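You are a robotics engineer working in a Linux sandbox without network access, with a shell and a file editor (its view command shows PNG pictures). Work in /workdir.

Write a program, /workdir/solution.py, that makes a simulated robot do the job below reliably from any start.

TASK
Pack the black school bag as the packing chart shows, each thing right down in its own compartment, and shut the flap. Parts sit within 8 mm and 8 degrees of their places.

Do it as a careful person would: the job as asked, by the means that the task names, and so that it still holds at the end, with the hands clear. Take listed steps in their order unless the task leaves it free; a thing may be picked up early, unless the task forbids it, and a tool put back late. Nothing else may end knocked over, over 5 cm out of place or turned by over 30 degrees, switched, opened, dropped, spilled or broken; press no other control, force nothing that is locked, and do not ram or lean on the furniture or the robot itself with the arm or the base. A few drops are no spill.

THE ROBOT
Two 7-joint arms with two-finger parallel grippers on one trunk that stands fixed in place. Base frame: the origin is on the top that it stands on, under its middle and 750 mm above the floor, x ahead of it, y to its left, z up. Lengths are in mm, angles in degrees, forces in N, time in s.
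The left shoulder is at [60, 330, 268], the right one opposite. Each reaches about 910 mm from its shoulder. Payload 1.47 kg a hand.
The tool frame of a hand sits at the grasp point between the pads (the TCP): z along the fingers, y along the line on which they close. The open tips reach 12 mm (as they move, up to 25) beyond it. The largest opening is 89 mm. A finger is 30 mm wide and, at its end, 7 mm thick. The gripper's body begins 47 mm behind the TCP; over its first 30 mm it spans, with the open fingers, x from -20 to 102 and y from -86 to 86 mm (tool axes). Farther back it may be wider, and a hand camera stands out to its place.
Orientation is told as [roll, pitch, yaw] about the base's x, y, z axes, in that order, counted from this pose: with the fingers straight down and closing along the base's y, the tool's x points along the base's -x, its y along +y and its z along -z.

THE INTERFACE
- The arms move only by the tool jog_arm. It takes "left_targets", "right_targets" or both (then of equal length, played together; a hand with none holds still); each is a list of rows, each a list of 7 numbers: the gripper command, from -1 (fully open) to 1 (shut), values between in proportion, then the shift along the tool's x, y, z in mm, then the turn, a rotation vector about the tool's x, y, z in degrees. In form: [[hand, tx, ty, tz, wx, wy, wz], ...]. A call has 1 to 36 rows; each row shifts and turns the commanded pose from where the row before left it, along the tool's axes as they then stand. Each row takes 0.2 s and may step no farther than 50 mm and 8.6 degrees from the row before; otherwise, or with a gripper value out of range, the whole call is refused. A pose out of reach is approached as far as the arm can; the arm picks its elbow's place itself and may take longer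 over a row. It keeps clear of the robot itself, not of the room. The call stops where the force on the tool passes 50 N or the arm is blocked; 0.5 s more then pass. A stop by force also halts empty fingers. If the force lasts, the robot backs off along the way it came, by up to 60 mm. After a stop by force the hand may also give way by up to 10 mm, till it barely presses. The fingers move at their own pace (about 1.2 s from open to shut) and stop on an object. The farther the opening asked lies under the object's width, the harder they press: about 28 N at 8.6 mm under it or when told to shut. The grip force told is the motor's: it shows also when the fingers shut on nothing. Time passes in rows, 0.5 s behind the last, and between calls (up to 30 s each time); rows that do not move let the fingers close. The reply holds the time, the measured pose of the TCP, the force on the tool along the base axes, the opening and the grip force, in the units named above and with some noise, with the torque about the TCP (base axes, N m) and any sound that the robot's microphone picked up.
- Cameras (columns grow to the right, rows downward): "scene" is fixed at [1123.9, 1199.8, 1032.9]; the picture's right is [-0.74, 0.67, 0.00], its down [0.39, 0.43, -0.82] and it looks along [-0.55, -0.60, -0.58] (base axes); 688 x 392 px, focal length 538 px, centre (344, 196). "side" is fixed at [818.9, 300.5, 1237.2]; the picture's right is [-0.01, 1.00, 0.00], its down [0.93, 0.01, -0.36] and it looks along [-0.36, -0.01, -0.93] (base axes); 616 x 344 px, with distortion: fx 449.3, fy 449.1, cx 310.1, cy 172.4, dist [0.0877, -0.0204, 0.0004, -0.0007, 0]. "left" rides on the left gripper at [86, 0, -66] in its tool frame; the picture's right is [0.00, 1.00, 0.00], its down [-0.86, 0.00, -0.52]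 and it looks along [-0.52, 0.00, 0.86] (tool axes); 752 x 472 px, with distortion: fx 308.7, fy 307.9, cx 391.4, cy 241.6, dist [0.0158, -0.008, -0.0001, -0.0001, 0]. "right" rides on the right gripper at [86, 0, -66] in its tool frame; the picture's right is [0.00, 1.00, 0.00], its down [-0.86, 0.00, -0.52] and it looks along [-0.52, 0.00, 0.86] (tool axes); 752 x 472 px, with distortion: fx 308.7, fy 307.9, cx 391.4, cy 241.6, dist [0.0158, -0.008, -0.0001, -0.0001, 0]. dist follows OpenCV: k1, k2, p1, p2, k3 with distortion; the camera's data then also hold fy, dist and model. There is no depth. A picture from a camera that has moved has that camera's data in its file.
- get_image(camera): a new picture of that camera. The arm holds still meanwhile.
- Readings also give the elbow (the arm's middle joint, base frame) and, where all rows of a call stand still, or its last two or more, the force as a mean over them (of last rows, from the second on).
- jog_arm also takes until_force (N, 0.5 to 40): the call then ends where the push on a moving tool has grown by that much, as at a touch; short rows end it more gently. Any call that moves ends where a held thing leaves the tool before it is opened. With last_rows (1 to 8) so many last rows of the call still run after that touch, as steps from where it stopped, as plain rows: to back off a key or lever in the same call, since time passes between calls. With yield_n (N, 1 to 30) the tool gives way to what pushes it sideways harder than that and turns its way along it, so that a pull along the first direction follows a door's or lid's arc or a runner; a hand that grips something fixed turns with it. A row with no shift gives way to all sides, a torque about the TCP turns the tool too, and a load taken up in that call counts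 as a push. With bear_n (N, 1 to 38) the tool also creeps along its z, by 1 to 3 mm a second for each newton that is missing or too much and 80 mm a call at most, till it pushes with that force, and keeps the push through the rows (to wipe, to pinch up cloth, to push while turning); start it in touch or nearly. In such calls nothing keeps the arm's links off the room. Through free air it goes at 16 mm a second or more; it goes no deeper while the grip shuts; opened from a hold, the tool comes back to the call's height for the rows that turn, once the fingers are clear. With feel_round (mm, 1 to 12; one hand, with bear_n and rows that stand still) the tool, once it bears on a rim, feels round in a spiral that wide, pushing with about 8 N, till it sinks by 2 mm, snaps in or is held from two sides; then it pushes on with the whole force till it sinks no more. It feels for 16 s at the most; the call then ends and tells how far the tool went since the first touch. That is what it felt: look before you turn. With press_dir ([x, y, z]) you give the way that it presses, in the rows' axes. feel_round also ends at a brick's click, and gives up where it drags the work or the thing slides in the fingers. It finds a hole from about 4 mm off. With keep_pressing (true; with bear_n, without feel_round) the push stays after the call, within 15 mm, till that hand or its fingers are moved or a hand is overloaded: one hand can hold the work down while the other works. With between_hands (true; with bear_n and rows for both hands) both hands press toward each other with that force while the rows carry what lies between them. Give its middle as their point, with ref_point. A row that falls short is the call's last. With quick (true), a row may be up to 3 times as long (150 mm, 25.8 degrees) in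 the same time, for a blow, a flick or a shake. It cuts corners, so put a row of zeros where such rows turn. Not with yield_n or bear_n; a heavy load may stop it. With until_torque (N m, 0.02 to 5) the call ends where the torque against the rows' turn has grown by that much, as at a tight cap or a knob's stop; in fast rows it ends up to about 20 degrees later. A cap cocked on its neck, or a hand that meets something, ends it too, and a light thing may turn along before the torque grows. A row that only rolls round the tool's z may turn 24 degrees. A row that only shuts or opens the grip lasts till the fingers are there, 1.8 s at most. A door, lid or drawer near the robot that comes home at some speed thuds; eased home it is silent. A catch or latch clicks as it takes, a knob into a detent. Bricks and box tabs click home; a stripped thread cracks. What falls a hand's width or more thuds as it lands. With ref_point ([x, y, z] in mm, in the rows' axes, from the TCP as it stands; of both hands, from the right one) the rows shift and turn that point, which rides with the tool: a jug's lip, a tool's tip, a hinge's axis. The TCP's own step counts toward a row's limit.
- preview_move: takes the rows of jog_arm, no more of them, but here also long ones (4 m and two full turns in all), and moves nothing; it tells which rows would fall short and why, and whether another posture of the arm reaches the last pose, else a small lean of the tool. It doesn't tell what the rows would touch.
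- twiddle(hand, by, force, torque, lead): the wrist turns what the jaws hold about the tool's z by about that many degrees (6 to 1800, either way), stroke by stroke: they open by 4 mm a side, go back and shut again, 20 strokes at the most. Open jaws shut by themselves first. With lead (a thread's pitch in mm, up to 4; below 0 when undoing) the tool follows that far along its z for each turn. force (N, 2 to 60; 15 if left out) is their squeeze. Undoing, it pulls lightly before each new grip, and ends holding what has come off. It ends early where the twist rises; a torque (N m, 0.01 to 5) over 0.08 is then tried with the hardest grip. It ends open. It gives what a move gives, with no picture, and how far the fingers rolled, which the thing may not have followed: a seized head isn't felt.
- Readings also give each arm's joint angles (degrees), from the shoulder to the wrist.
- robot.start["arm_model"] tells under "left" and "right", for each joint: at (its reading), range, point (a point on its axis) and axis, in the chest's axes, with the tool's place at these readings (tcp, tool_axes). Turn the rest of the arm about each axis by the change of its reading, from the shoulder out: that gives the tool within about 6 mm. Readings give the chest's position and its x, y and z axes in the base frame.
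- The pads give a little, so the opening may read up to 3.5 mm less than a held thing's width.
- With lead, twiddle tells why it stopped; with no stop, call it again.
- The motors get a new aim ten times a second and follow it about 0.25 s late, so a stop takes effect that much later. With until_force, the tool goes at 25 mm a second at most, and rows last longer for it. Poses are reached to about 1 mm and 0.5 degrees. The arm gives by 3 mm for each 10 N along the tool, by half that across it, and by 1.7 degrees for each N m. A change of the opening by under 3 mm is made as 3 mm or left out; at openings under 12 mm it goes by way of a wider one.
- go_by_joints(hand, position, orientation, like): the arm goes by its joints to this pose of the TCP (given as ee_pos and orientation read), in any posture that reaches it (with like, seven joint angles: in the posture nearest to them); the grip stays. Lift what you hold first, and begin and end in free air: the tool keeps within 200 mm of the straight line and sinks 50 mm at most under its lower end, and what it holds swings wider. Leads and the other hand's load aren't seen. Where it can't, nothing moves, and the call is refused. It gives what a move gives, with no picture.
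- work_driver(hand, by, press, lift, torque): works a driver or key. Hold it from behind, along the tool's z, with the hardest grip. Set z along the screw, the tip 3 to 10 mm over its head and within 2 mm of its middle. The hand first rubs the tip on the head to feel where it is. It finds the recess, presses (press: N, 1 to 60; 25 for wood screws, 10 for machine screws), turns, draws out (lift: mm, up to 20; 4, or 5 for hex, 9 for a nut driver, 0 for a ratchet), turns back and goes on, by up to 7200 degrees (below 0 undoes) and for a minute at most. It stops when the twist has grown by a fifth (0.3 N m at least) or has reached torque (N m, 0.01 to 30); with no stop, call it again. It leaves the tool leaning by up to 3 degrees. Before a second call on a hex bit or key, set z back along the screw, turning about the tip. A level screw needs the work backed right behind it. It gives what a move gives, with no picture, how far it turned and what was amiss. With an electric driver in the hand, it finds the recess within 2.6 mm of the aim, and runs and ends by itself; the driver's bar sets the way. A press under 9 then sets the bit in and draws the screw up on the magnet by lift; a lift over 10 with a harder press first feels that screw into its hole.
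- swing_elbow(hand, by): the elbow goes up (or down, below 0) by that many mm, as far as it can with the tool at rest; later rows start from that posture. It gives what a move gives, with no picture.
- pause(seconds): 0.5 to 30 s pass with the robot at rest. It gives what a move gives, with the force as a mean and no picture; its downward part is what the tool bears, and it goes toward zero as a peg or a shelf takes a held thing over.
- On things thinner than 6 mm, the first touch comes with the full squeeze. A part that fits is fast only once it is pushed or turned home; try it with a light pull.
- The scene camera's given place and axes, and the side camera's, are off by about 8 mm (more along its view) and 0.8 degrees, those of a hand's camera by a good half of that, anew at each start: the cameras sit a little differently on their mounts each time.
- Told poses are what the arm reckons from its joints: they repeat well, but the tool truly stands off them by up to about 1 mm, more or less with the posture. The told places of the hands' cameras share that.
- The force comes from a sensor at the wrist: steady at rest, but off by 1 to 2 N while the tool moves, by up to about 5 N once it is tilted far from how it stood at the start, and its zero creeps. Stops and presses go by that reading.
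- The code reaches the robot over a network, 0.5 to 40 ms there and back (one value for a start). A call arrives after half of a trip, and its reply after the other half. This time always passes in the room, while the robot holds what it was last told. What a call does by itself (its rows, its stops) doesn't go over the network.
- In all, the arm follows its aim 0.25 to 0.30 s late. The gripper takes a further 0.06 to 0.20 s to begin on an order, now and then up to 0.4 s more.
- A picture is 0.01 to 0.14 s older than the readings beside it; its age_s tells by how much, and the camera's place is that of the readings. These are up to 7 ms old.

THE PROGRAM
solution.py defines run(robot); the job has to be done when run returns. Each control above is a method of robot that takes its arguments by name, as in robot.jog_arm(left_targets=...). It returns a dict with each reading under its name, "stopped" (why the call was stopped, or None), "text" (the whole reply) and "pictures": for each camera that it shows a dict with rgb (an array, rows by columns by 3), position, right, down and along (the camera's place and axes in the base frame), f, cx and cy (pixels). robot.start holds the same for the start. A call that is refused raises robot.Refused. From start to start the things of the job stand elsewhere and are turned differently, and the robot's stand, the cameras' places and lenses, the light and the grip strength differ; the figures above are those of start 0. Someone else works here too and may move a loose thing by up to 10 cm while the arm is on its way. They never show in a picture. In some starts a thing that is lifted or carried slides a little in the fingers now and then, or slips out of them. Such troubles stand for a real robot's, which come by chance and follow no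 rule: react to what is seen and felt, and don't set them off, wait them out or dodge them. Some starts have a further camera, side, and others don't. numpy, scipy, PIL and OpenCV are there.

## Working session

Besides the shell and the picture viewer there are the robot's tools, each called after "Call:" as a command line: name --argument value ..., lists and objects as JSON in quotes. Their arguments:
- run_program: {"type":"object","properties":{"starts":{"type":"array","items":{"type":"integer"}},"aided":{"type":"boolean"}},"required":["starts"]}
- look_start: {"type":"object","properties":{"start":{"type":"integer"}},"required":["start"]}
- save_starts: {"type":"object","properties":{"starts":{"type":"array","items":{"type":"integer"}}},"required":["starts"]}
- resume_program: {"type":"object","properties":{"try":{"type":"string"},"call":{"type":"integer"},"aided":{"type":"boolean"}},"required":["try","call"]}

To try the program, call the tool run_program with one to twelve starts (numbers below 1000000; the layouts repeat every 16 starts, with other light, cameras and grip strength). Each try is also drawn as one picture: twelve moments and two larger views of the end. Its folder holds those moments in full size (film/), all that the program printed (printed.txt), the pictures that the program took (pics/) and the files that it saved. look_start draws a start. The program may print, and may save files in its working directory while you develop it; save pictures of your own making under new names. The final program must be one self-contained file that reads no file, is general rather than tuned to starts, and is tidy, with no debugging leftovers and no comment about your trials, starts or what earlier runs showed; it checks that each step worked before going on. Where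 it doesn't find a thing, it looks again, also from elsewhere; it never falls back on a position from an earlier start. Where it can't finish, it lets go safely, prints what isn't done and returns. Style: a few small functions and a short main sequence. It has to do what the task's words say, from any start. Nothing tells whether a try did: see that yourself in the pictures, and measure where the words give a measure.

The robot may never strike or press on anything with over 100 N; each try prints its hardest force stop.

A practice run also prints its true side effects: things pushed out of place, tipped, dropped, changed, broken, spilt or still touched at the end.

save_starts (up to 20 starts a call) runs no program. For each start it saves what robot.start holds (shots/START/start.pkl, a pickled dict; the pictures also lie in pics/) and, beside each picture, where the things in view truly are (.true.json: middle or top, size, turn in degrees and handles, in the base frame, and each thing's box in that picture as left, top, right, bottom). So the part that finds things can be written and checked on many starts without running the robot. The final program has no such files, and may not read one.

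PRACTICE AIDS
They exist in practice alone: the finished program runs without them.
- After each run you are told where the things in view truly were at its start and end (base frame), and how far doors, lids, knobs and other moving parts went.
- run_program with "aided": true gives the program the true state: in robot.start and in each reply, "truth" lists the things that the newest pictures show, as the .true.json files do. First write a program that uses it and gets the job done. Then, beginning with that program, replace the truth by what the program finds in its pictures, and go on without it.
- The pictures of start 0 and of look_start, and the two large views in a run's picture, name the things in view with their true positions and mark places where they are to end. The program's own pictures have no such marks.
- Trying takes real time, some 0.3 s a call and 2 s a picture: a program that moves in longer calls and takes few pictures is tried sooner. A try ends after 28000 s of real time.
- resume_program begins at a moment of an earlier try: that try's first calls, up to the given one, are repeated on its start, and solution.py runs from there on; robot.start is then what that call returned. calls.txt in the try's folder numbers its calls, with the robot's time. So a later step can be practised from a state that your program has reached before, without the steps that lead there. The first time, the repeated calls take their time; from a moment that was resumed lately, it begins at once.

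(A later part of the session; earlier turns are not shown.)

Call:
run_program --starts '[101,102,103,104,106,107,108,109,110,111,112,114]'

```text
start 101: the program ran to its end; ended at 584 s after 326 calls; force stops 0; side effects: none; picture: runs/027_start101/film.png
truly, at the start (base frame, mm): school bag middle [338.0, 192.0, 87.0], turned 102.0 degrees; frosted document case middle [283.0, -139.0, 89.0], turned 89.0 degrees; white magazine middle [331.0, -139.0, 86.0], turned 89.0 degrees; beige reading book middle [379.0, -139.0, 83.0], turned 89.0 degrees; green exercise book middle [427.0, -140.0, 80.0], turned 89.0 degrees; red dictionary middle [359.0, 487.0, 54.0], turned 89.0 degrees; small pencil tin middle [475.0, -140.0, 88.0], turned 89.0 degrees; small teal flask middle [295.0, 562.0, 82.0], turned 89.0 degrees; flowered pencil case middle [439.0, 495.0, 20.0], turned 179.0 degrees; school bag flap middle [203.0, 164.0, 240.0], turned to 150.0 degrees (shut 0.0, open 150.0); book rack middle [379.0, -139.0, 28.0], turned 89.0 degrees; school things tray middle [374.0, 502.0, 6.0], turned 89.0 degrees
truly, at the end (base frame, mm): school bag middle [369.0, 195.0, 87.0], turned 101.0 degrees; frosted document case middle [332.0, 154.0, 87.0], turned 100.0 degrees; white magazine middle [354.0, 158.0, 84.0], turned 101.0 degrees; beige reading book middle [376.0, 163.0, 81.0], turned 101.0 degrees; green exercise book middle [397.0, 167.0, 78.0], turned 101.0 degrees; red dictionary middle [439.0, 128.0, 90.0], turned 101.0 degrees; small pencil tin middle [418.0, 246.0, 86.0], turned 101.0 degrees; small teal flask middle [319.0, 310.0, 84.0], turned 30.0 degrees; flowered pencil case middle [376.0, 315.0, 85.0], turned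 104.0 degrees; school bag flap middle [408.0, 202.0, 162.0], turned to -0.0 degrees (shut 0.0, open 150.0); book rack middle [379.0, -139.0, 28.0], turned 89.0 degrees; school things tray middle [374.0, 502.0, 6.0], turned 89.0 degrees
truly, parts that move: school bag flap turns from 0 (shut) to 150 (open) degrees: 150 at the start, -0 to 150 on the way, -0 at the end
Done.

start 102: the program ran to its end; ended at 559 s after 321 calls; force stops 0; side effects: none; picture: runs/027_start102/film.png
truly, at the start (base frame, mm): school bag middle [329.0, 211.0, 87.0], turned 89.0 degrees; frosted document case middle [282.0, -138.0, 89.0], turned 96.0 degrees; white magazine middle [330.0, -133.0, 86.0], turned 96.0 degrees; beige reading book middle [378.0, -128.0, 83.0], turned 96.0 degrees; green exercise book middle [426.0, -123.0, 80.0], turned 96.0 degrees; red dictionary middle [344.0, 498.0, 54.0], turned 98.0 degrees; small pencil tin middle [473.0, -118.0, 88.0], turned 96.0 degrees; small teal flask middle [269.0, 561.0, 82.0], turned 98.0 degrees; flowered pencil case middle [422.0, 519.0, 20.0], turned -172.0 degrees; school bag flap middle [191.0, 213.0, 240.0], turned to 150.0 degrees (shut 0.0, open 150.0); book rack middle [378.0, -128.0, 28.0], turned 96.0 degrees
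truly, at the end (base frame, mm): school bag middle [329.0, 211.0, 87.0], turned 89.0 degrees; frosted document case middle [285.0, 181.0, 87.0], turned 89.0 degrees; white magazine middle [308.0, 179.0, 84.0], turned 89.0 degrees; beige reading book middle [329.0, 179.0, 81.0], turned 89.0 degrees; green exercise book middle [351.0, 177.0, 78.0], turned 89.0 degrees; red dictionary middle [384.0, 132.0, 90.0], turned 89.0 degrees; small pencil tin middle [386.0, 252.0, 86.0], turned 89.0 degrees; small teal flask middle [305.0, 332.0, 84.0], turned 135.0 degrees; flowered pencil case middle [360.0, 329.0, 85.0], turned 89.0 degrees; school bag flap middle [369.0, 210.0, 162.0], turned to -0.0 degrees (shut 0.0, open 150.0); book rack middle [378.0, -128.0, 28.0], turned 96.0 degrees; school things tray middle [357.0, 515.0, 6.0], turned 98.0 degrees
truly, parts that move: school bag flap turns from 0 (shut) to 150 (open) degrees: 150 at the start, -0 to 150 on the way, -0 at the end
pack: the document case is not in the fingers
Done.

start 103: the program ran to its end; ended at 495 s after 296 calls; force stops 0; side effects: none; picture: runs/027_start103/film.png
truly, at the start (base frame, mm): school bag middle [336.0, 214.0, 87.0], turned 89.0 degrees; frosted document case middle [276.0, -139.0, 89.0], turned 103.0 degrees; white magazine middle [323.0, -129.0, 86.0], turned 103.0 degrees; beige reading book middle [370.0, -118.0, 83.0], turned 103.0 degrees; green exercise book middle [417.0, -108.0, 80.0], turned 103.0 degrees; red dictionary middle [357.0, 490.0, 54.0], turned 94.0 degrees; small pencil tin middle [464.0, -97.0, 88.0], turned 103.0 degrees; small teal flask middle [288.0, 559.0, 82.0], turned 94.0 degrees; flowered pencil case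 middle [436.0, 504.0, 20.0], turned -176.0 degrees; school bag flap middle [198.0, 217.0, 240.0], turned to 150.0 degrees (shut 0.0, open 150.0); book rack middle [370.0, -118.0, 28.0], turned 103.0 degrees
truly, at the end (base frame, mm): school bag middle [336.0, 214.0, 87.0], turned 89.0 degrees; frosted document case middle [291.0, 184.0, 87.0], turned 89.0 degrees; white magazine middle [313.0, 183.0, 84.0], turned 89.0 degrees; beige reading book middle [337.0, 182.0, 81.0], turned 89.0 degrees; green exercise book middle [358.0, 181.0, 78.0], turned 89.0 degrees; red dictionary middle [390.0, 135.0, 90.0], turned 89.0 degrees; small pencil tin middle [393.0, 255.0, 86.0], turned 89.0 degrees; small teal flask middle [313.0, 335.0, 84.0], turned 133.0 degrees; flowered pencil case middle [369.0, 332.0, 85.0], turned 88.0 degrees; school bag flap middle [377.0, 213.0, 162.0], turned to -0.0 degrees (shut 0.0, open 150.0); book rack middle [370.0, -118.0, 28.0], turned 103.0 degrees; school things tray middle [371.0, 506.0, 6.0], turned 94.0 degrees
truly, parts that move: school bag flap turns from 0 (shut) to 150 (open) degrees: 150 at the start, -0 to 150 on the way, -0 at the end
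Done.

start 104: the program ran to its end; ended at 503 s after 296 calls; force stops 0; side effects: none; picture: runs/027_start104/film.png
truly, at the start (base frame, mm): school bag middle [341.0, 187.0, 87.0], turned 91.0 degrees; frosted document case middle [253.0, -129.0, 89.0], turned 81.0 degrees; white magazine middle [300.0, -137.0, 86.0], turned 81.0 degrees; beige reading book middle [347.0, -144.0, 83.0], turned 81.0 degrees; green exercise book middle [395.0, -152.0, 80.0], turned 81.0 degrees; red dictionary middle [357.0, 500.0, 54.0], turned 88.0 degrees; small pencil tin middle [442.0, -160.0, 88.0], turned 81.0 degrees; small teal flask middle [294.0, 575.0, 82.0], turned 88.0 degrees; flowered pencil case middle [437.0, 506.0, 20.0], turned 178.0 degrees; school bag flap middle [203.0, 185.0, 240.0], turned to 150.0 degrees (shut 0.0, open 150.0); book rack middle [347.0, -144.0, 28.0], turned 81.0 degrees
truly, at the end (base frame, mm): school bag middle [341.0, 187.0, 87.0], turned 91.0 degrees; frosted document case middle [296.0, 154.0, 87.0], turned 90.0 degrees; white magazine middle [319.0, 153.0, 84.0], turned 91.0 degrees; beige reading book middle [341.0, 153.0, 81.0], turned 91.0 degrees; green exercise book middle [364.0, 156.0, 78.0], turned 91.0 degrees; red dictionary middle [399.0, 110.0, 90.0], turned 90.0 degrees; small pencil tin middle [396.0, 231.0, 86.0], turned 91.0 degrees; small teal flask middle [314.0, 306.0, 84.0], turned -179.0 degrees; flowered pencil case middle [370.0, 307.0, 85.0], turned 91.0 degrees; school bag flap middle [382.0, 188.0, 162.0], turned to -0.0 degrees (shut 0.0, open 150.0); book rack middle [347.0, -144.0, 28.0], turned 81.0 degrees; school things tray middle [372.0, 514.0, 6.0], turned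 88.0 degrees
truly, parts that move: school bag flap turns from 0 (shut) to 150 (open) degrees: 150 at the start, -0 to 150 on the way, -0 at the end
Done.

start 106: the program ran to its end; ended at 506 s after 295 calls; force stops 0; side effects: none; picture: runs/027_start106/film.png
truly, at the start (base frame, mm): school bag middle [345.0, 197.0, 87.0], turned 83.0 degrees; frosted document case middle [273.0, -118.0, 89.0], turned 88.0 degrees; white magazine middle [321.0, -119.0, 86.0], turned 88.0 degrees; beige reading book middle [369.0, -121.0, 83.0], turned 88.0 degrees; green exercise book middle [417.0, -123.0, 80.0], turned 88.0 degrees; red dictionary middle [358.0, 494.0, 54.0], turned 87.0 degrees; small pencil tin middle [465.0, -124.0, 88.0], turned 88.0 degrees; small teal flask middle [297.0, 570.0, 82.0], turned 87.0 degrees; flowered pencil case middle [438.0, 499.0, 20.0], turned 177.0 degrees; school bag flap middle [208.0, 215.0, 240.0], turned to 150.0 degrees (shut 0.0, open 150.0); book rack middle [369.0, -121.0, 28.0], turned 88.0 degrees; school things tray middle [374.0, 508.0, 6.0], turned 87.0 degrees
truly, at the end (base frame, mm): school bag middle [345.0, 197.0, 87.0], turned 83.0 degrees; frosted document case middle [297.0, 171.0, 87.0], turned 83.0 degrees; white magazine middle [318.0, 167.0, 84.0], turned 83.0 degrees; beige reading book middle [341.0, 164.0, 81.0], turned 83.0 degrees; green exercise book middle [364.0, 162.0, 78.0], turned 83.0 degrees; red dictionary middle [389.0, 113.0, 90.0], turned 82.0 degrees; small pencil tin middle [407.0, 232.0, 86.0], turned 83.0 degrees; small teal flask middle [333.0, 320.0, 84.0], turned 163.0 degrees; flowered pencil case middle [391.0, 311.0, 85.0], turned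 83.0 degrees; school bag flap middle [385.0, 192.0, 162.0], turned to -0.0 degrees (shut 0.0, open 150.0); book rack middle [369.0, -121.0, 28.0], turned 88.0 degrees; school things tray middle [374.0, 508.0, 6.0], turned 87.0 degrees
truly, parts that move: school bag flap turns from 0 (shut) to 150 (open) degrees: 150 at the start, -0 to 150 on the way, -0 at the end
Done.

start 107: the program ran to its end; ended at 564 s after 320 calls; force stops 0; side effects: none; picture: runs/027_start107/film.png
truly, at the start (base frame, mm): school bag middle [323.0, 205.0, 87.0], turned 85.0 degrees; frosted document case middle [283.0, -134.0, 89.0], turned 95.0 degrees; white magazine middle [330.0, -129.0, 86.0], turned 95.0 degrees; beige reading book middle [378.0, -124.0, 83.0], turned 95.0 degrees; green exercise book middle [426.0, -120.0, 80.0], turned 95.0 degrees; red dictionary middle [354.0, 491.0, 54.0], turned 85.0 degrees; small pencil tin middle [474.0, -115.0, 88.0], turned 95.0 degrees; small teal flask middle [295.0, 569.0, 82.0], turned 85.0 degrees; flowered pencil case middle [434.0, 493.0, 20.0], turned 175.0 degrees; school bag flap middle [185.0, 216.0, 240.0], turned to 150.0 degrees (shut 0.0, open 150.0); school things tray middle [370.0, 505.0, 6.0], turned 85.0 degrees; book rack middle [378.0, -124.0, 28.0], turned 95.0 degrees
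truly, at the end (base frame, mm): school bag middle [323.0, 205.0, 87.0], turned 85.0 degrees; frosted document case middle [275.0, 175.0, 87.0], turned 86.0 degrees; white magazine middle [299.0, 174.0, 84.0], turned 85.0 degrees; beige reading book middle [320.0, 172.0, 81.0], turned 86.0 degrees; green exercise book middle [343.0, 170.0, 78.0], turned 86.0 degrees; red dictionary middle [372.0, 124.0, 90.0], turned 85.0 degrees; small pencil tin middle [383.0, 243.0, 86.0], turned 86.0 degrees; small teal flask middle [306.0, 326.0, 84.0], turned 113.0 degrees; flowered pencil case middle [362.0, 323.0, 85.0], turned 85.0 degrees; school bag flap middle [363.0, 202.0, 162.0], turned to -0.0 degrees (shut 0.0, open 150.0); book rack middle [378.0, -124.0, 28.0], turned 95.0 degrees; school things tray middle [370.0, 505.0, 6.0], turned 85.0 degrees
truly, parts that move: school bag flap turns from 0 (shut) to 150 (open) degrees: 150 at the start, -0 to 150 on the way, -0 at the end
pack: the beige reading book is not in the fingers
Done.

start 108: the program ran to its end; ended at 565 s after 334 calls; force stops 0; side effects: none; picture: runs/027_start108/film.png
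truly, at the start (base frame, mm): school bag middle [351.0, 198.0, 87.0], turned 103.0 degrees; frosted document case middle [278.0, -123.0, 89.0], turned 80.0 degrees; white magazine middle [325.0, -131.0, 86.0], turned 80.0 degrees; beige reading book middle [372.0, -139.0, 83.0], turned 80.0 degrees; green exercise book middle [419.0, -148.0, 80.0], turned 80.0 degrees; red dictionary middle [360.0, 506.0, 54.0], turned 94.0 degrees; small pencil tin middle [467.0, -156.0, 88.0], turned 80.0 degrees; small teal flask middle [290.0, 574.0, 82.0], turned 94.0 degrees; flowered pencil case middle [439.0, 520.0, 20.0], turned -176.0 degrees; school bag flap middle [217.0, 165.0, 240.0], turned to 150.0 degrees (shut 0.0, open 150.0); book rack middle [372.0, -139.0, 28.0], turned 80.0 degrees
truly, at the end (base frame, mm): school bag middle [382.0, 198.0, 87.0], turned 104.0 degrees; frosted document case middle [347.0, 158.0, 87.0], turned 104.0 degrees; white magazine middle [369.0, 162.0, 84.0], turned 104.0 degrees; beige reading book middle [390.0, 167.0, 81.0], turned 103.0 degrees; green exercise book middle [412.0, 172.0, 78.0], turned 104.0 degrees; red dictionary middle [454.0, 136.0, 90.0], turned 103.0 degrees; small pencil tin middle [428.0, 254.0, 86.0], turned 103.0 degrees; small teal flask middle [330.0, 308.0, 84.0], turned 148.0 degrees; flowered pencil case middle [385.0, 322.0, 85.0], turned 103.0 degrees; school bag flap middle [421.0, 207.0, 162.0], turned to -0.0 degrees (shut 0.0, open 150.0); book rack middle [372.0, -139.0, 28.0], turned 80.0 degrees; school things tray middle [374.0, 522.0, 6.0], turned 94.0 degrees
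truly, parts that move: school bag flap turns from 0 (shut) to 150 (open) degrees: 150 at the start, -0 to 150 on the way, -0 at the end
Done.

start 109: the program ran to its end; ended at 579 s after 332 calls; force stops 0; side effects: none; picture: runs/027_start109/film.png
truly, at the start (base frame, mm): school bag middle [357.0, 215.0, 87.0], turned 90.0 degrees; frosted document case middle [289.0, -154.0, 89.0], turned 106.0 degrees; white magazine middle [335.0, -141.0, 86.0], turned 106.0 degrees; beige reading book middle [381.0, -128.0, 83.0], turned 106.0 degrees; green exercise book middle [427.0, -114.0, 80.0], turned 106.0 degrees; red dictionary middle [351.0, 492.0, 54.0], turned 86.0 degrees; small pencil tin middle [473.0, -101.0, 88.0], turned 106.0 degrees; small teal flask middle [290.0, 569.0, 82.0], turned 86.0 degrees; flowered pencil case middle [431.0, 496.0, 20.0], turned 176.0 degrees; school bag flap middle [219.0, 216.0, 240.0], turned to 150.0 degrees (shut 0.0, open 150.0); book rack middle [381.0, -128.0, 28.0], turned 106.0 degrees; school things tray middle [367.0, 506.0, 6.0], turned 86.0 degrees
truly, at the end (base frame, mm): school bag middle [357.0, 215.0, 87.0], turned 90.0 degrees; frosted document case middle [313.0, 183.0, 87.0], turned 89.0 degrees; white magazine middle [334.0, 182.0, 84.0], turned 90.0 degrees; beige reading book middle [358.0, 183.0, 81.0], turned 89.0 degrees; green exercise book middle [380.0, 183.0, 78.0], turned 89.0 degrees; red dictionary middle [412.0, 136.0, 90.0], turned 89.0 degrees; small pencil tin middle [413.0, 257.0, 86.0], turned 89.0 degrees; small teal flask middle [332.0, 335.0, 84.0], turned 153.0 degrees; flowered pencil case middle [388.0, 335.0, 85.0], turned 89.0 degrees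; school bag flap middle [397.0, 215.0, 162.0], turned to -0.0 degrees (shut 0.0, open 150.0); book rack middle [381.0, -128.0, 28.0], turned 106.0 degrees; school things tray middle [367.0, 506.0, 6.0], turned 86.0 degrees
truly, parts that move: school bag flap turns from 0 (shut) to 150 (open) degrees: 150 at the start, -0 to 150 on the way, -0 at the end
pack: the flowered pencil case is not in the fingers
Done.

start 110: the program ran to its end; ended at 495 s after 294 calls; force stops 0; side effects: none; picture: runs/027_start110/film.png
truly, at the start (base frame, mm): school bag middle [359.0, 199.0, 87.0], turned 103.0 degrees; frosted document case middle [278.0, -139.0, 89.0], turned 90.0 degrees; white magazine middle [326.0, -139.0, 86.0], turned 90.0 degrees; beige reading book middle [374.0, -139.0, 83.0], turned 90.0 degrees; green exercise book middle [422.0, -140.0, 80.0], turned 90.0 degrees; red dictionary middle [347.0, 509.0, 54.0], turned 86.0 degrees; small pencil tin middle [470.0, -140.0, 88.0], turned 90.0 degrees; small teal flask middle [287.0, 586.0, 82.0], turned 86.0 degrees; flowered pencil case middle [427.0, 512.0, 20.0], turned 176.0 degrees; school bag flap middle [225.0, 167.0, 240.0], turned to 150.0 degrees (shut 0.0, open 150.0); book rack middle [374.0, -139.0, 28.0], turned 90.0 degrees
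truly, at the end (base frame, mm): school bag middle [359.0, 200.0, 87.0], turned 103.0 degrees; frosted document case middle [324.0, 158.0, 87.0], turned 104.0 degrees; white magazine middle [347.0, 164.0, 84.0], turned 103.0 degrees; beige reading book middle [369.0, 168.0, 81.0], turned 104.0 degrees; green exercise book middle [389.0, 173.0, 78.0], turned 104.0 degrees; red dictionary middle [431.0, 137.0, 90.0], turned 104.0 degrees; small pencil tin middle [405.0, 254.0, 86.0], turned 104.0 degrees; small teal flask middle [308.0, 310.0, 84.0], turned -174.0 degrees; flowered pencil case middle [362.0, 322.0, 85.0], turned 104.0 degrees; school bag flap middle [399.0, 209.0, 162.0], turned to -0.0 degrees (shut 0.0, open 150.0); book rack middle [374.0, -139.0, 28.0], turned 90.0 degrees; school things tray middle [363.0, 523.0, 6.0], turned 86.0 degrees
truly, parts that move: school bag flap turns from 0 (shut) to 150 (open) degrees: 150 at the start, -0 to 150 on the way, -0 at the end
Done.

start 111: the program ran to its end; ended at 551 s after 323 calls; force stops 0; side effects: none; picture: runs/027_start111/film.png
truly, at the start (base frame, mm): school bag middle [353.0, 216.0, 87.0], turned 82.0 degrees; frosted document case middle [278.0, -139.0, 89.0], turned 87.0 degrees; white magazine middle [326.0, -141.0, 86.0], turned 87.0 degrees; beige reading book middle [374.0, -144.0, 83.0], turned 87.0 degrees; green exercise book middle [422.0, -146.0, 80.0], turned 87.0 degrees; red dictionary middle [360.0, 500.0, 54.0], turned 90.0 degrees; small pencil tin middle [470.0, -149.0, 88.0], turned 87.0 degrees; small teal flask middle [295.0, 573.0, 82.0], turned 90.0 degrees; flowered pencil case middle [440.0, 509.0, 20.0], turned -180.0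 degrees; school bag flap middle [216.0, 234.0, 240.0], turned to 150.0 degrees (shut 0.0, open 150.0); school things tray middle [375.0, 515.0, 6.0], turned 90.0 degrees; book rack middle [374.0, -144.0, 28.0], turned 87.0 degrees
truly, at the end (base frame, mm): school bag middle [353.0, 216.0, 87.0], turned 82.0 degrees; frosted document case middle [304.0, 189.0, 87.0], turned 83.0 degrees; white magazine middle [326.0, 186.0, 84.0], turned 82.0 degrees; beige reading book middle [348.0, 185.0, 81.0], turned 82.0 degrees; green exercise book middle [371.0, 181.0, 78.0], turned 82.0 degrees; red dictionary middle [398.0, 131.0, 90.0], turned 82.0 degrees; small pencil tin middle [413.0, 251.0, 86.0], turned 83.0 degrees; small teal flask middle [345.0, 338.0, 84.0], turned 164.0 degrees; flowered pencil case middle [399.0, 332.0, 85.0], turned 82.0 degrees; school bag flap middle [393.0, 210.0, 162.0], turned to -0.0 degrees (shut 0.0, open 150.0); book rack middle [374.0, -144.0, 28.0], turned 87.0 degrees; school things tray middle [375.0, 515.0, 6.0], turned 90.0 degrees
truly, parts that move: school bag flap turns from 0 (shut) to 150 (open) degrees: 150 at the start, -0 to 150 on the way, -0 at the end
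pack: the red dictionary is not in the fingers
Done.

start 112: the program ran to its end; ended at 710 s after 390 calls; force stops 0; side effects: none; picture: runs/027_start112/film.png
truly, at the start (base frame, mm): school bag middle [340.0, 228.0, 87.0], turned 89.0 degrees; frosted document case middle [277.0, -102.0, 89.0], turned 91.0 degrees; white magazine middle [325.0, -101.0, 86.0], turned 91.0 degrees; beige reading book middle [373.0, -100.0, 83.0], turned 91.0 degrees; green exercise book middle [421.0, -99.0, 80.0], turned 91.0 degrees; red dictionary middle [336.0, 499.0, 54.0], turned 91.0 degrees; small pencil tin middle [469.0, -98.0, 88.0], turned 91.0 degrees; small teal flask middle [270.0, 571.0, 82.0], turned 91.0 degrees; flowered pencil case middle [416.0, 509.0, 20.0], turned -179.0 degrees; school bag flap middle [202.0, 229.0, 240.0], turned to 150.0 degrees (shut 0.0, open 150.0); school things tray middle [351.0, 514.0, 6.0], turned 91.0 degrees; book rack middle [373.0, -100.0, 28.0], turned 91.0 degrees
truly, at the end (base frame, mm): school bag middle [340.0, 228.0, 87.0], turned 89.0 degrees; frosted document case middle [296.0, 195.0, 87.0], turned 90.0 degrees; white magazine middle [318.0, 196.0, 84.0], turned 90.0 degrees; beige reading book middle [339.0, 194.0, 81.0], turned 90.0 degrees; green exercise book middle [363.0, 196.0, 78.0], turned 90.0 degrees; red dictionary middle [396.0, 148.0, 90.0], turned 90.0 degrees; small pencil tin middle [395.0, 268.0, 86.0], turned 90.0 degrees; small teal flask middle [316.0, 348.0, 84.0], turned 154.0 degrees; flowered pencil case middle [371.0, 346.0, 85.0], turned 90.0 degrees; school bag flap middle [380.0, 227.0, 162.0], turned to -0.0 degrees (shut 0.0, open 150.0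); book rack middle [373.0, -100.0, 28.0], turned 91.0 degrees; school things tray middle [351.0, 514.0, 6.0], turned 91.0 degrees
truly, parts that move: school bag flap turns from 0 (shut) to 150 (open) degrees: 150 at the start, -0 to 150 on the way, -0 at the end
pack: the flowered pencil case is not where it was seen
pack: the pencil tin is not in the fingers
pack: the green exercise book is not in the fingers
pack: the green exercise book is not in the fingers
Done.

start 114: the program ran to its end; ended at 581 s after 327 calls; force stops 0; side effects: none; picture: runs/027_start114/film.png
truly, at the start (base frame, mm): school bag middle [463.0, 211.0, 97.0], turned 85.0 degrees; frosted document case middle [296.0, -112.0, 89.0], turned 74.0 degrees; white magazine middle [343.0, -125.0, 86.0], turned 74.0 degrees; beige reading book middle [389.0, -138.0, 83.0], turned 74.0 degrees; green exercise book middle [435.0, -151.0, 80.0], turned 74.0 degrees; red dictionary middle [407.0, 500.0, 54.0], turned 87.0 degrees; small pencil tin middle [481.0, -163.0, 88.0], turned 74.0 degrees; small teal flask middle [347.0, 577.0, 82.0], turned 87.0 degrees; flowered pencil case middle [488.0, 505.0, 20.0], turned 177.0 degrees; school bag flap middle [265.0, 228.0, 41.0], turned to 149.9 degrees (shut 0.0, open 150.0); book rack middle [389.0, -138.0, 28.0], turned 74.0 degrees
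truly, at the end (base frame, mm): school bag middle [366.0, 202.0, 87.0], turned 85.0 degrees; frosted document case middle [318.0, 174.0, 87.0], turned 84.0 degrees; white magazine middle [340.0, 172.0, 84.0], turned 84.0 degrees; beige reading book middle [363.0, 171.0, 81.0], turned 85.0 degrees; green exercise book middle [386.0, 168.0, 78.0], turned 84.0 degrees; red dictionary middle [413.0, 120.0, 90.0], turned 84.0 degrees; small pencil tin middle [426.0, 238.0, 86.0], turned 84.0 degrees; small teal flask middle [353.0, 324.0, 84.0], turned 148.0 degrees; flowered pencil case middle [408.0, 318.0, 85.0], turned 84.0 degrees; school bag flap middle [406.0, 198.0, 162.0], turned to -0.0 degrees (shut 0.0, open 150.0); book rack middle [389.0, -138.0, 28.0], turned 74.0 degrees; school things tray middle [423.0, 515.0, 6.0], turned 87.0 degrees
truly, parts that move: school bag flap turns from 0 (shut) to 150 (open) degrees: 149.9 at the start, -0 to 150 on the way, -0 at the end
Done.
```

```bash
cd /workdir && ls runs | grep '^027' && ls runs/027_start101 && wc -l solution.py && grep -n -i -E "dbg|debug|open\(|imwrite|truth|start [0-9]" solution.py | head
```

```text
027_start101
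027_start102
027_start103
027_start104
027_start106
027_start107
027_start108
027_start109
027_start110
027_start111
027_start112
027_start114
calls.txt
film
film.png
pics
printed.txt
solution.py
1393 solution.py
1321:def flap_is_open(scene):
1364:    if flap_is_open(scene):
1366:    if flap_is_open(scene) or not ("click" in str(scene.right.heard) or press_flap(scene)):
```

```bash
cd /workdir && for d in runs/027_start*; do echo "== $d"; cat $d/printed.txt | tail -8; grep -c -i -E "leant|left the tool|thud" $d/calls.txt; done
```

```text
== runs/027_start101
Done.
0
== runs/027_start102
pack: the document case is not in the fingers
Done.
0
== runs/027_start103
Done.
0
== runs/027_start104
Done.
0
== runs/027_start106
Done.
0
== runs/027_start107
pack: the beige reading book is not in the fingers
Done.
0
== runs/027_start108
Done.
0
== runs/027_start109
pack: the flowered pencil case is not in the fingers
Done.
0
== runs/027_start110
Done.
0
== runs/027_start111
pack: the red dictionary is not in the fingers
Done.
0
== runs/027_start112
pack: the flowered pencil case is not where it was seen
pack: the pencil tin is not in the fingers
pack: the green exercise book is not in the fingers
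pack: the green exercise book is not in the fingers
Done.
0
== runs/027_start114
Done.
0
```

View /workdir/runs/027_start112/film.png

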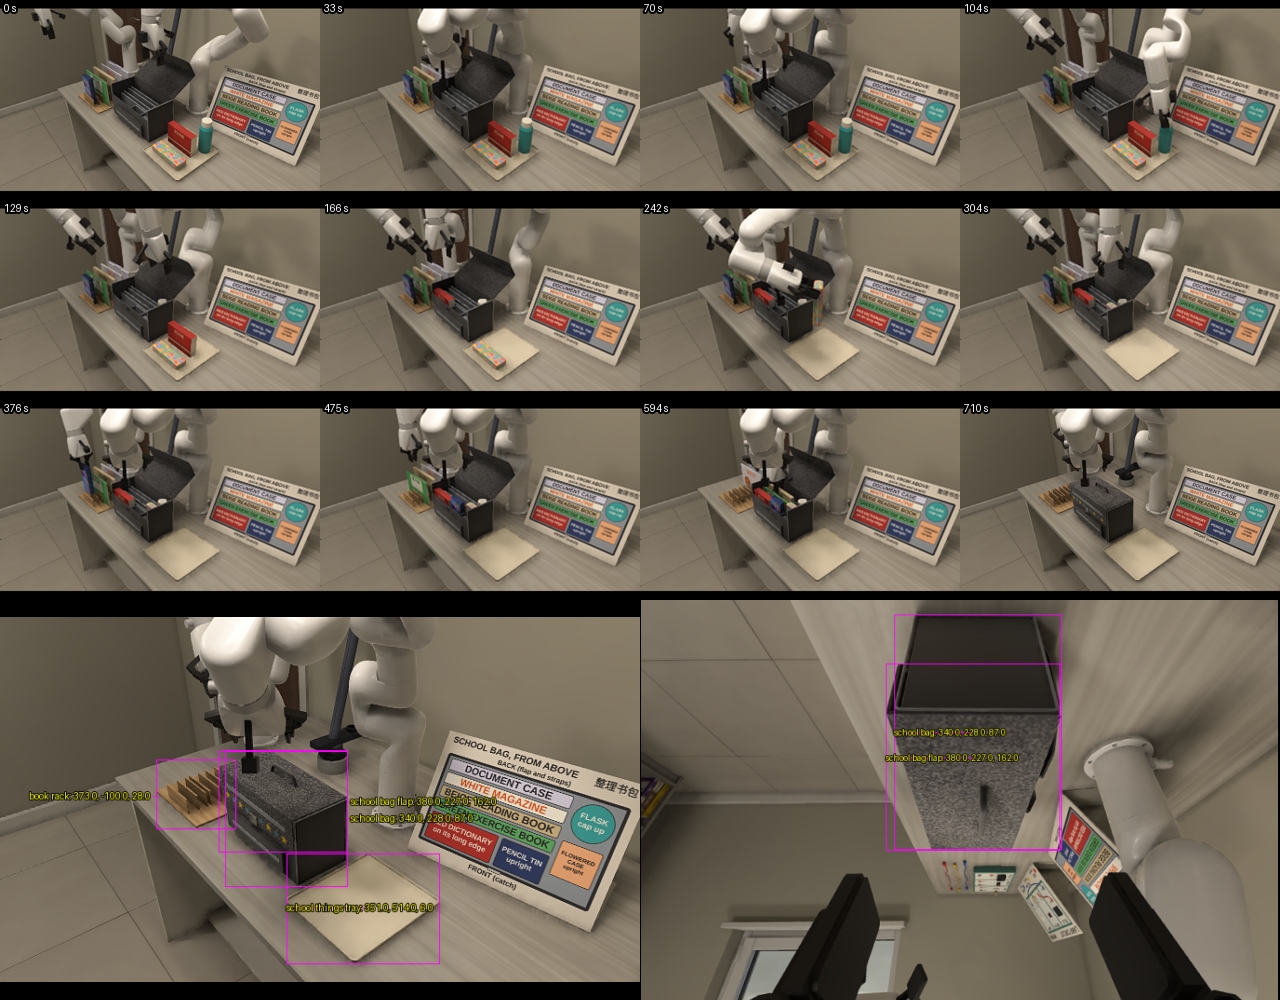

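```bash
cd /workdir && cmp solution.py runs/027_start112/solution.py && echo same; head -30 runs/027_start112/calls.txt | cut -c1-200; wc -l runs/027_start112/calls.txt; ls runs/027_start112/film | head -20; ls runs | tail -30; ls dev
```

```text
same
1 1.0 s jog_arm
2 2.0 s jog_arm
3 5.5 s go_by_joints
4 5.6 s get_image
5 16.1 s go_by_joints
6 16.1 s get_image
7 19.7 s go_by_joints
8 19.8 s get_image
9 23.1 s go_by_joints
10 23.1 s get_image
11 26.3 s go_by_joints
12 32.9 s go_by_joints
13 32.9 s get_image
14 36.9 s go_by_joints
15 36.9 s get_image
16 41.1 s go_by_joints
17 41.2 s get_image
18 44.7 s go_by_joints
19 46.2 s jog_arm
20 48.1 s go_by_joints
21 48.1 s get_image
22 51.0 s go_by_joints
23 51.0 s get_image
24 65.0 s go_by_joints
25 65.8 s jog_arm
26 67.6 s go_by_joints
27 67.6 s get_image
28 70.4 s go_by_joints
29 70.5 s get_image
30 86.0 s go_by_joints
390 runs/027_start112/calls.txt
00_0s.png
01_33s.png
02_70s.png
03_104s.png
04_129s.png
05_166s.png
06_242s.png
07_304s.png
08_376s.png
09_475s.png
10_594s.png
11_710s.png
024_start64
024_start65
024_start67
024_start70
024_start71
024_start72
025_start73
025_start74
025_start75
025_start77
025_start78
025_start79
026_start82
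026_start84
026_start85
026_start89
026_start92
026_start94
027_start101
027_start102
027_start103
027_start104
027_start106
027_start107
027_start108
027_start109
027_start110
027_start111
027_start112
027_start114
arm_old.py
base.py
dbg.py
drop1.py
drop2.py
e1.py
e2.py
e3.py
e4.py
e5.py
e6.py
e7.py
p1_geo.py
p2_models.py
p3_vision.py
p4_arm.py
p5_job.py
```

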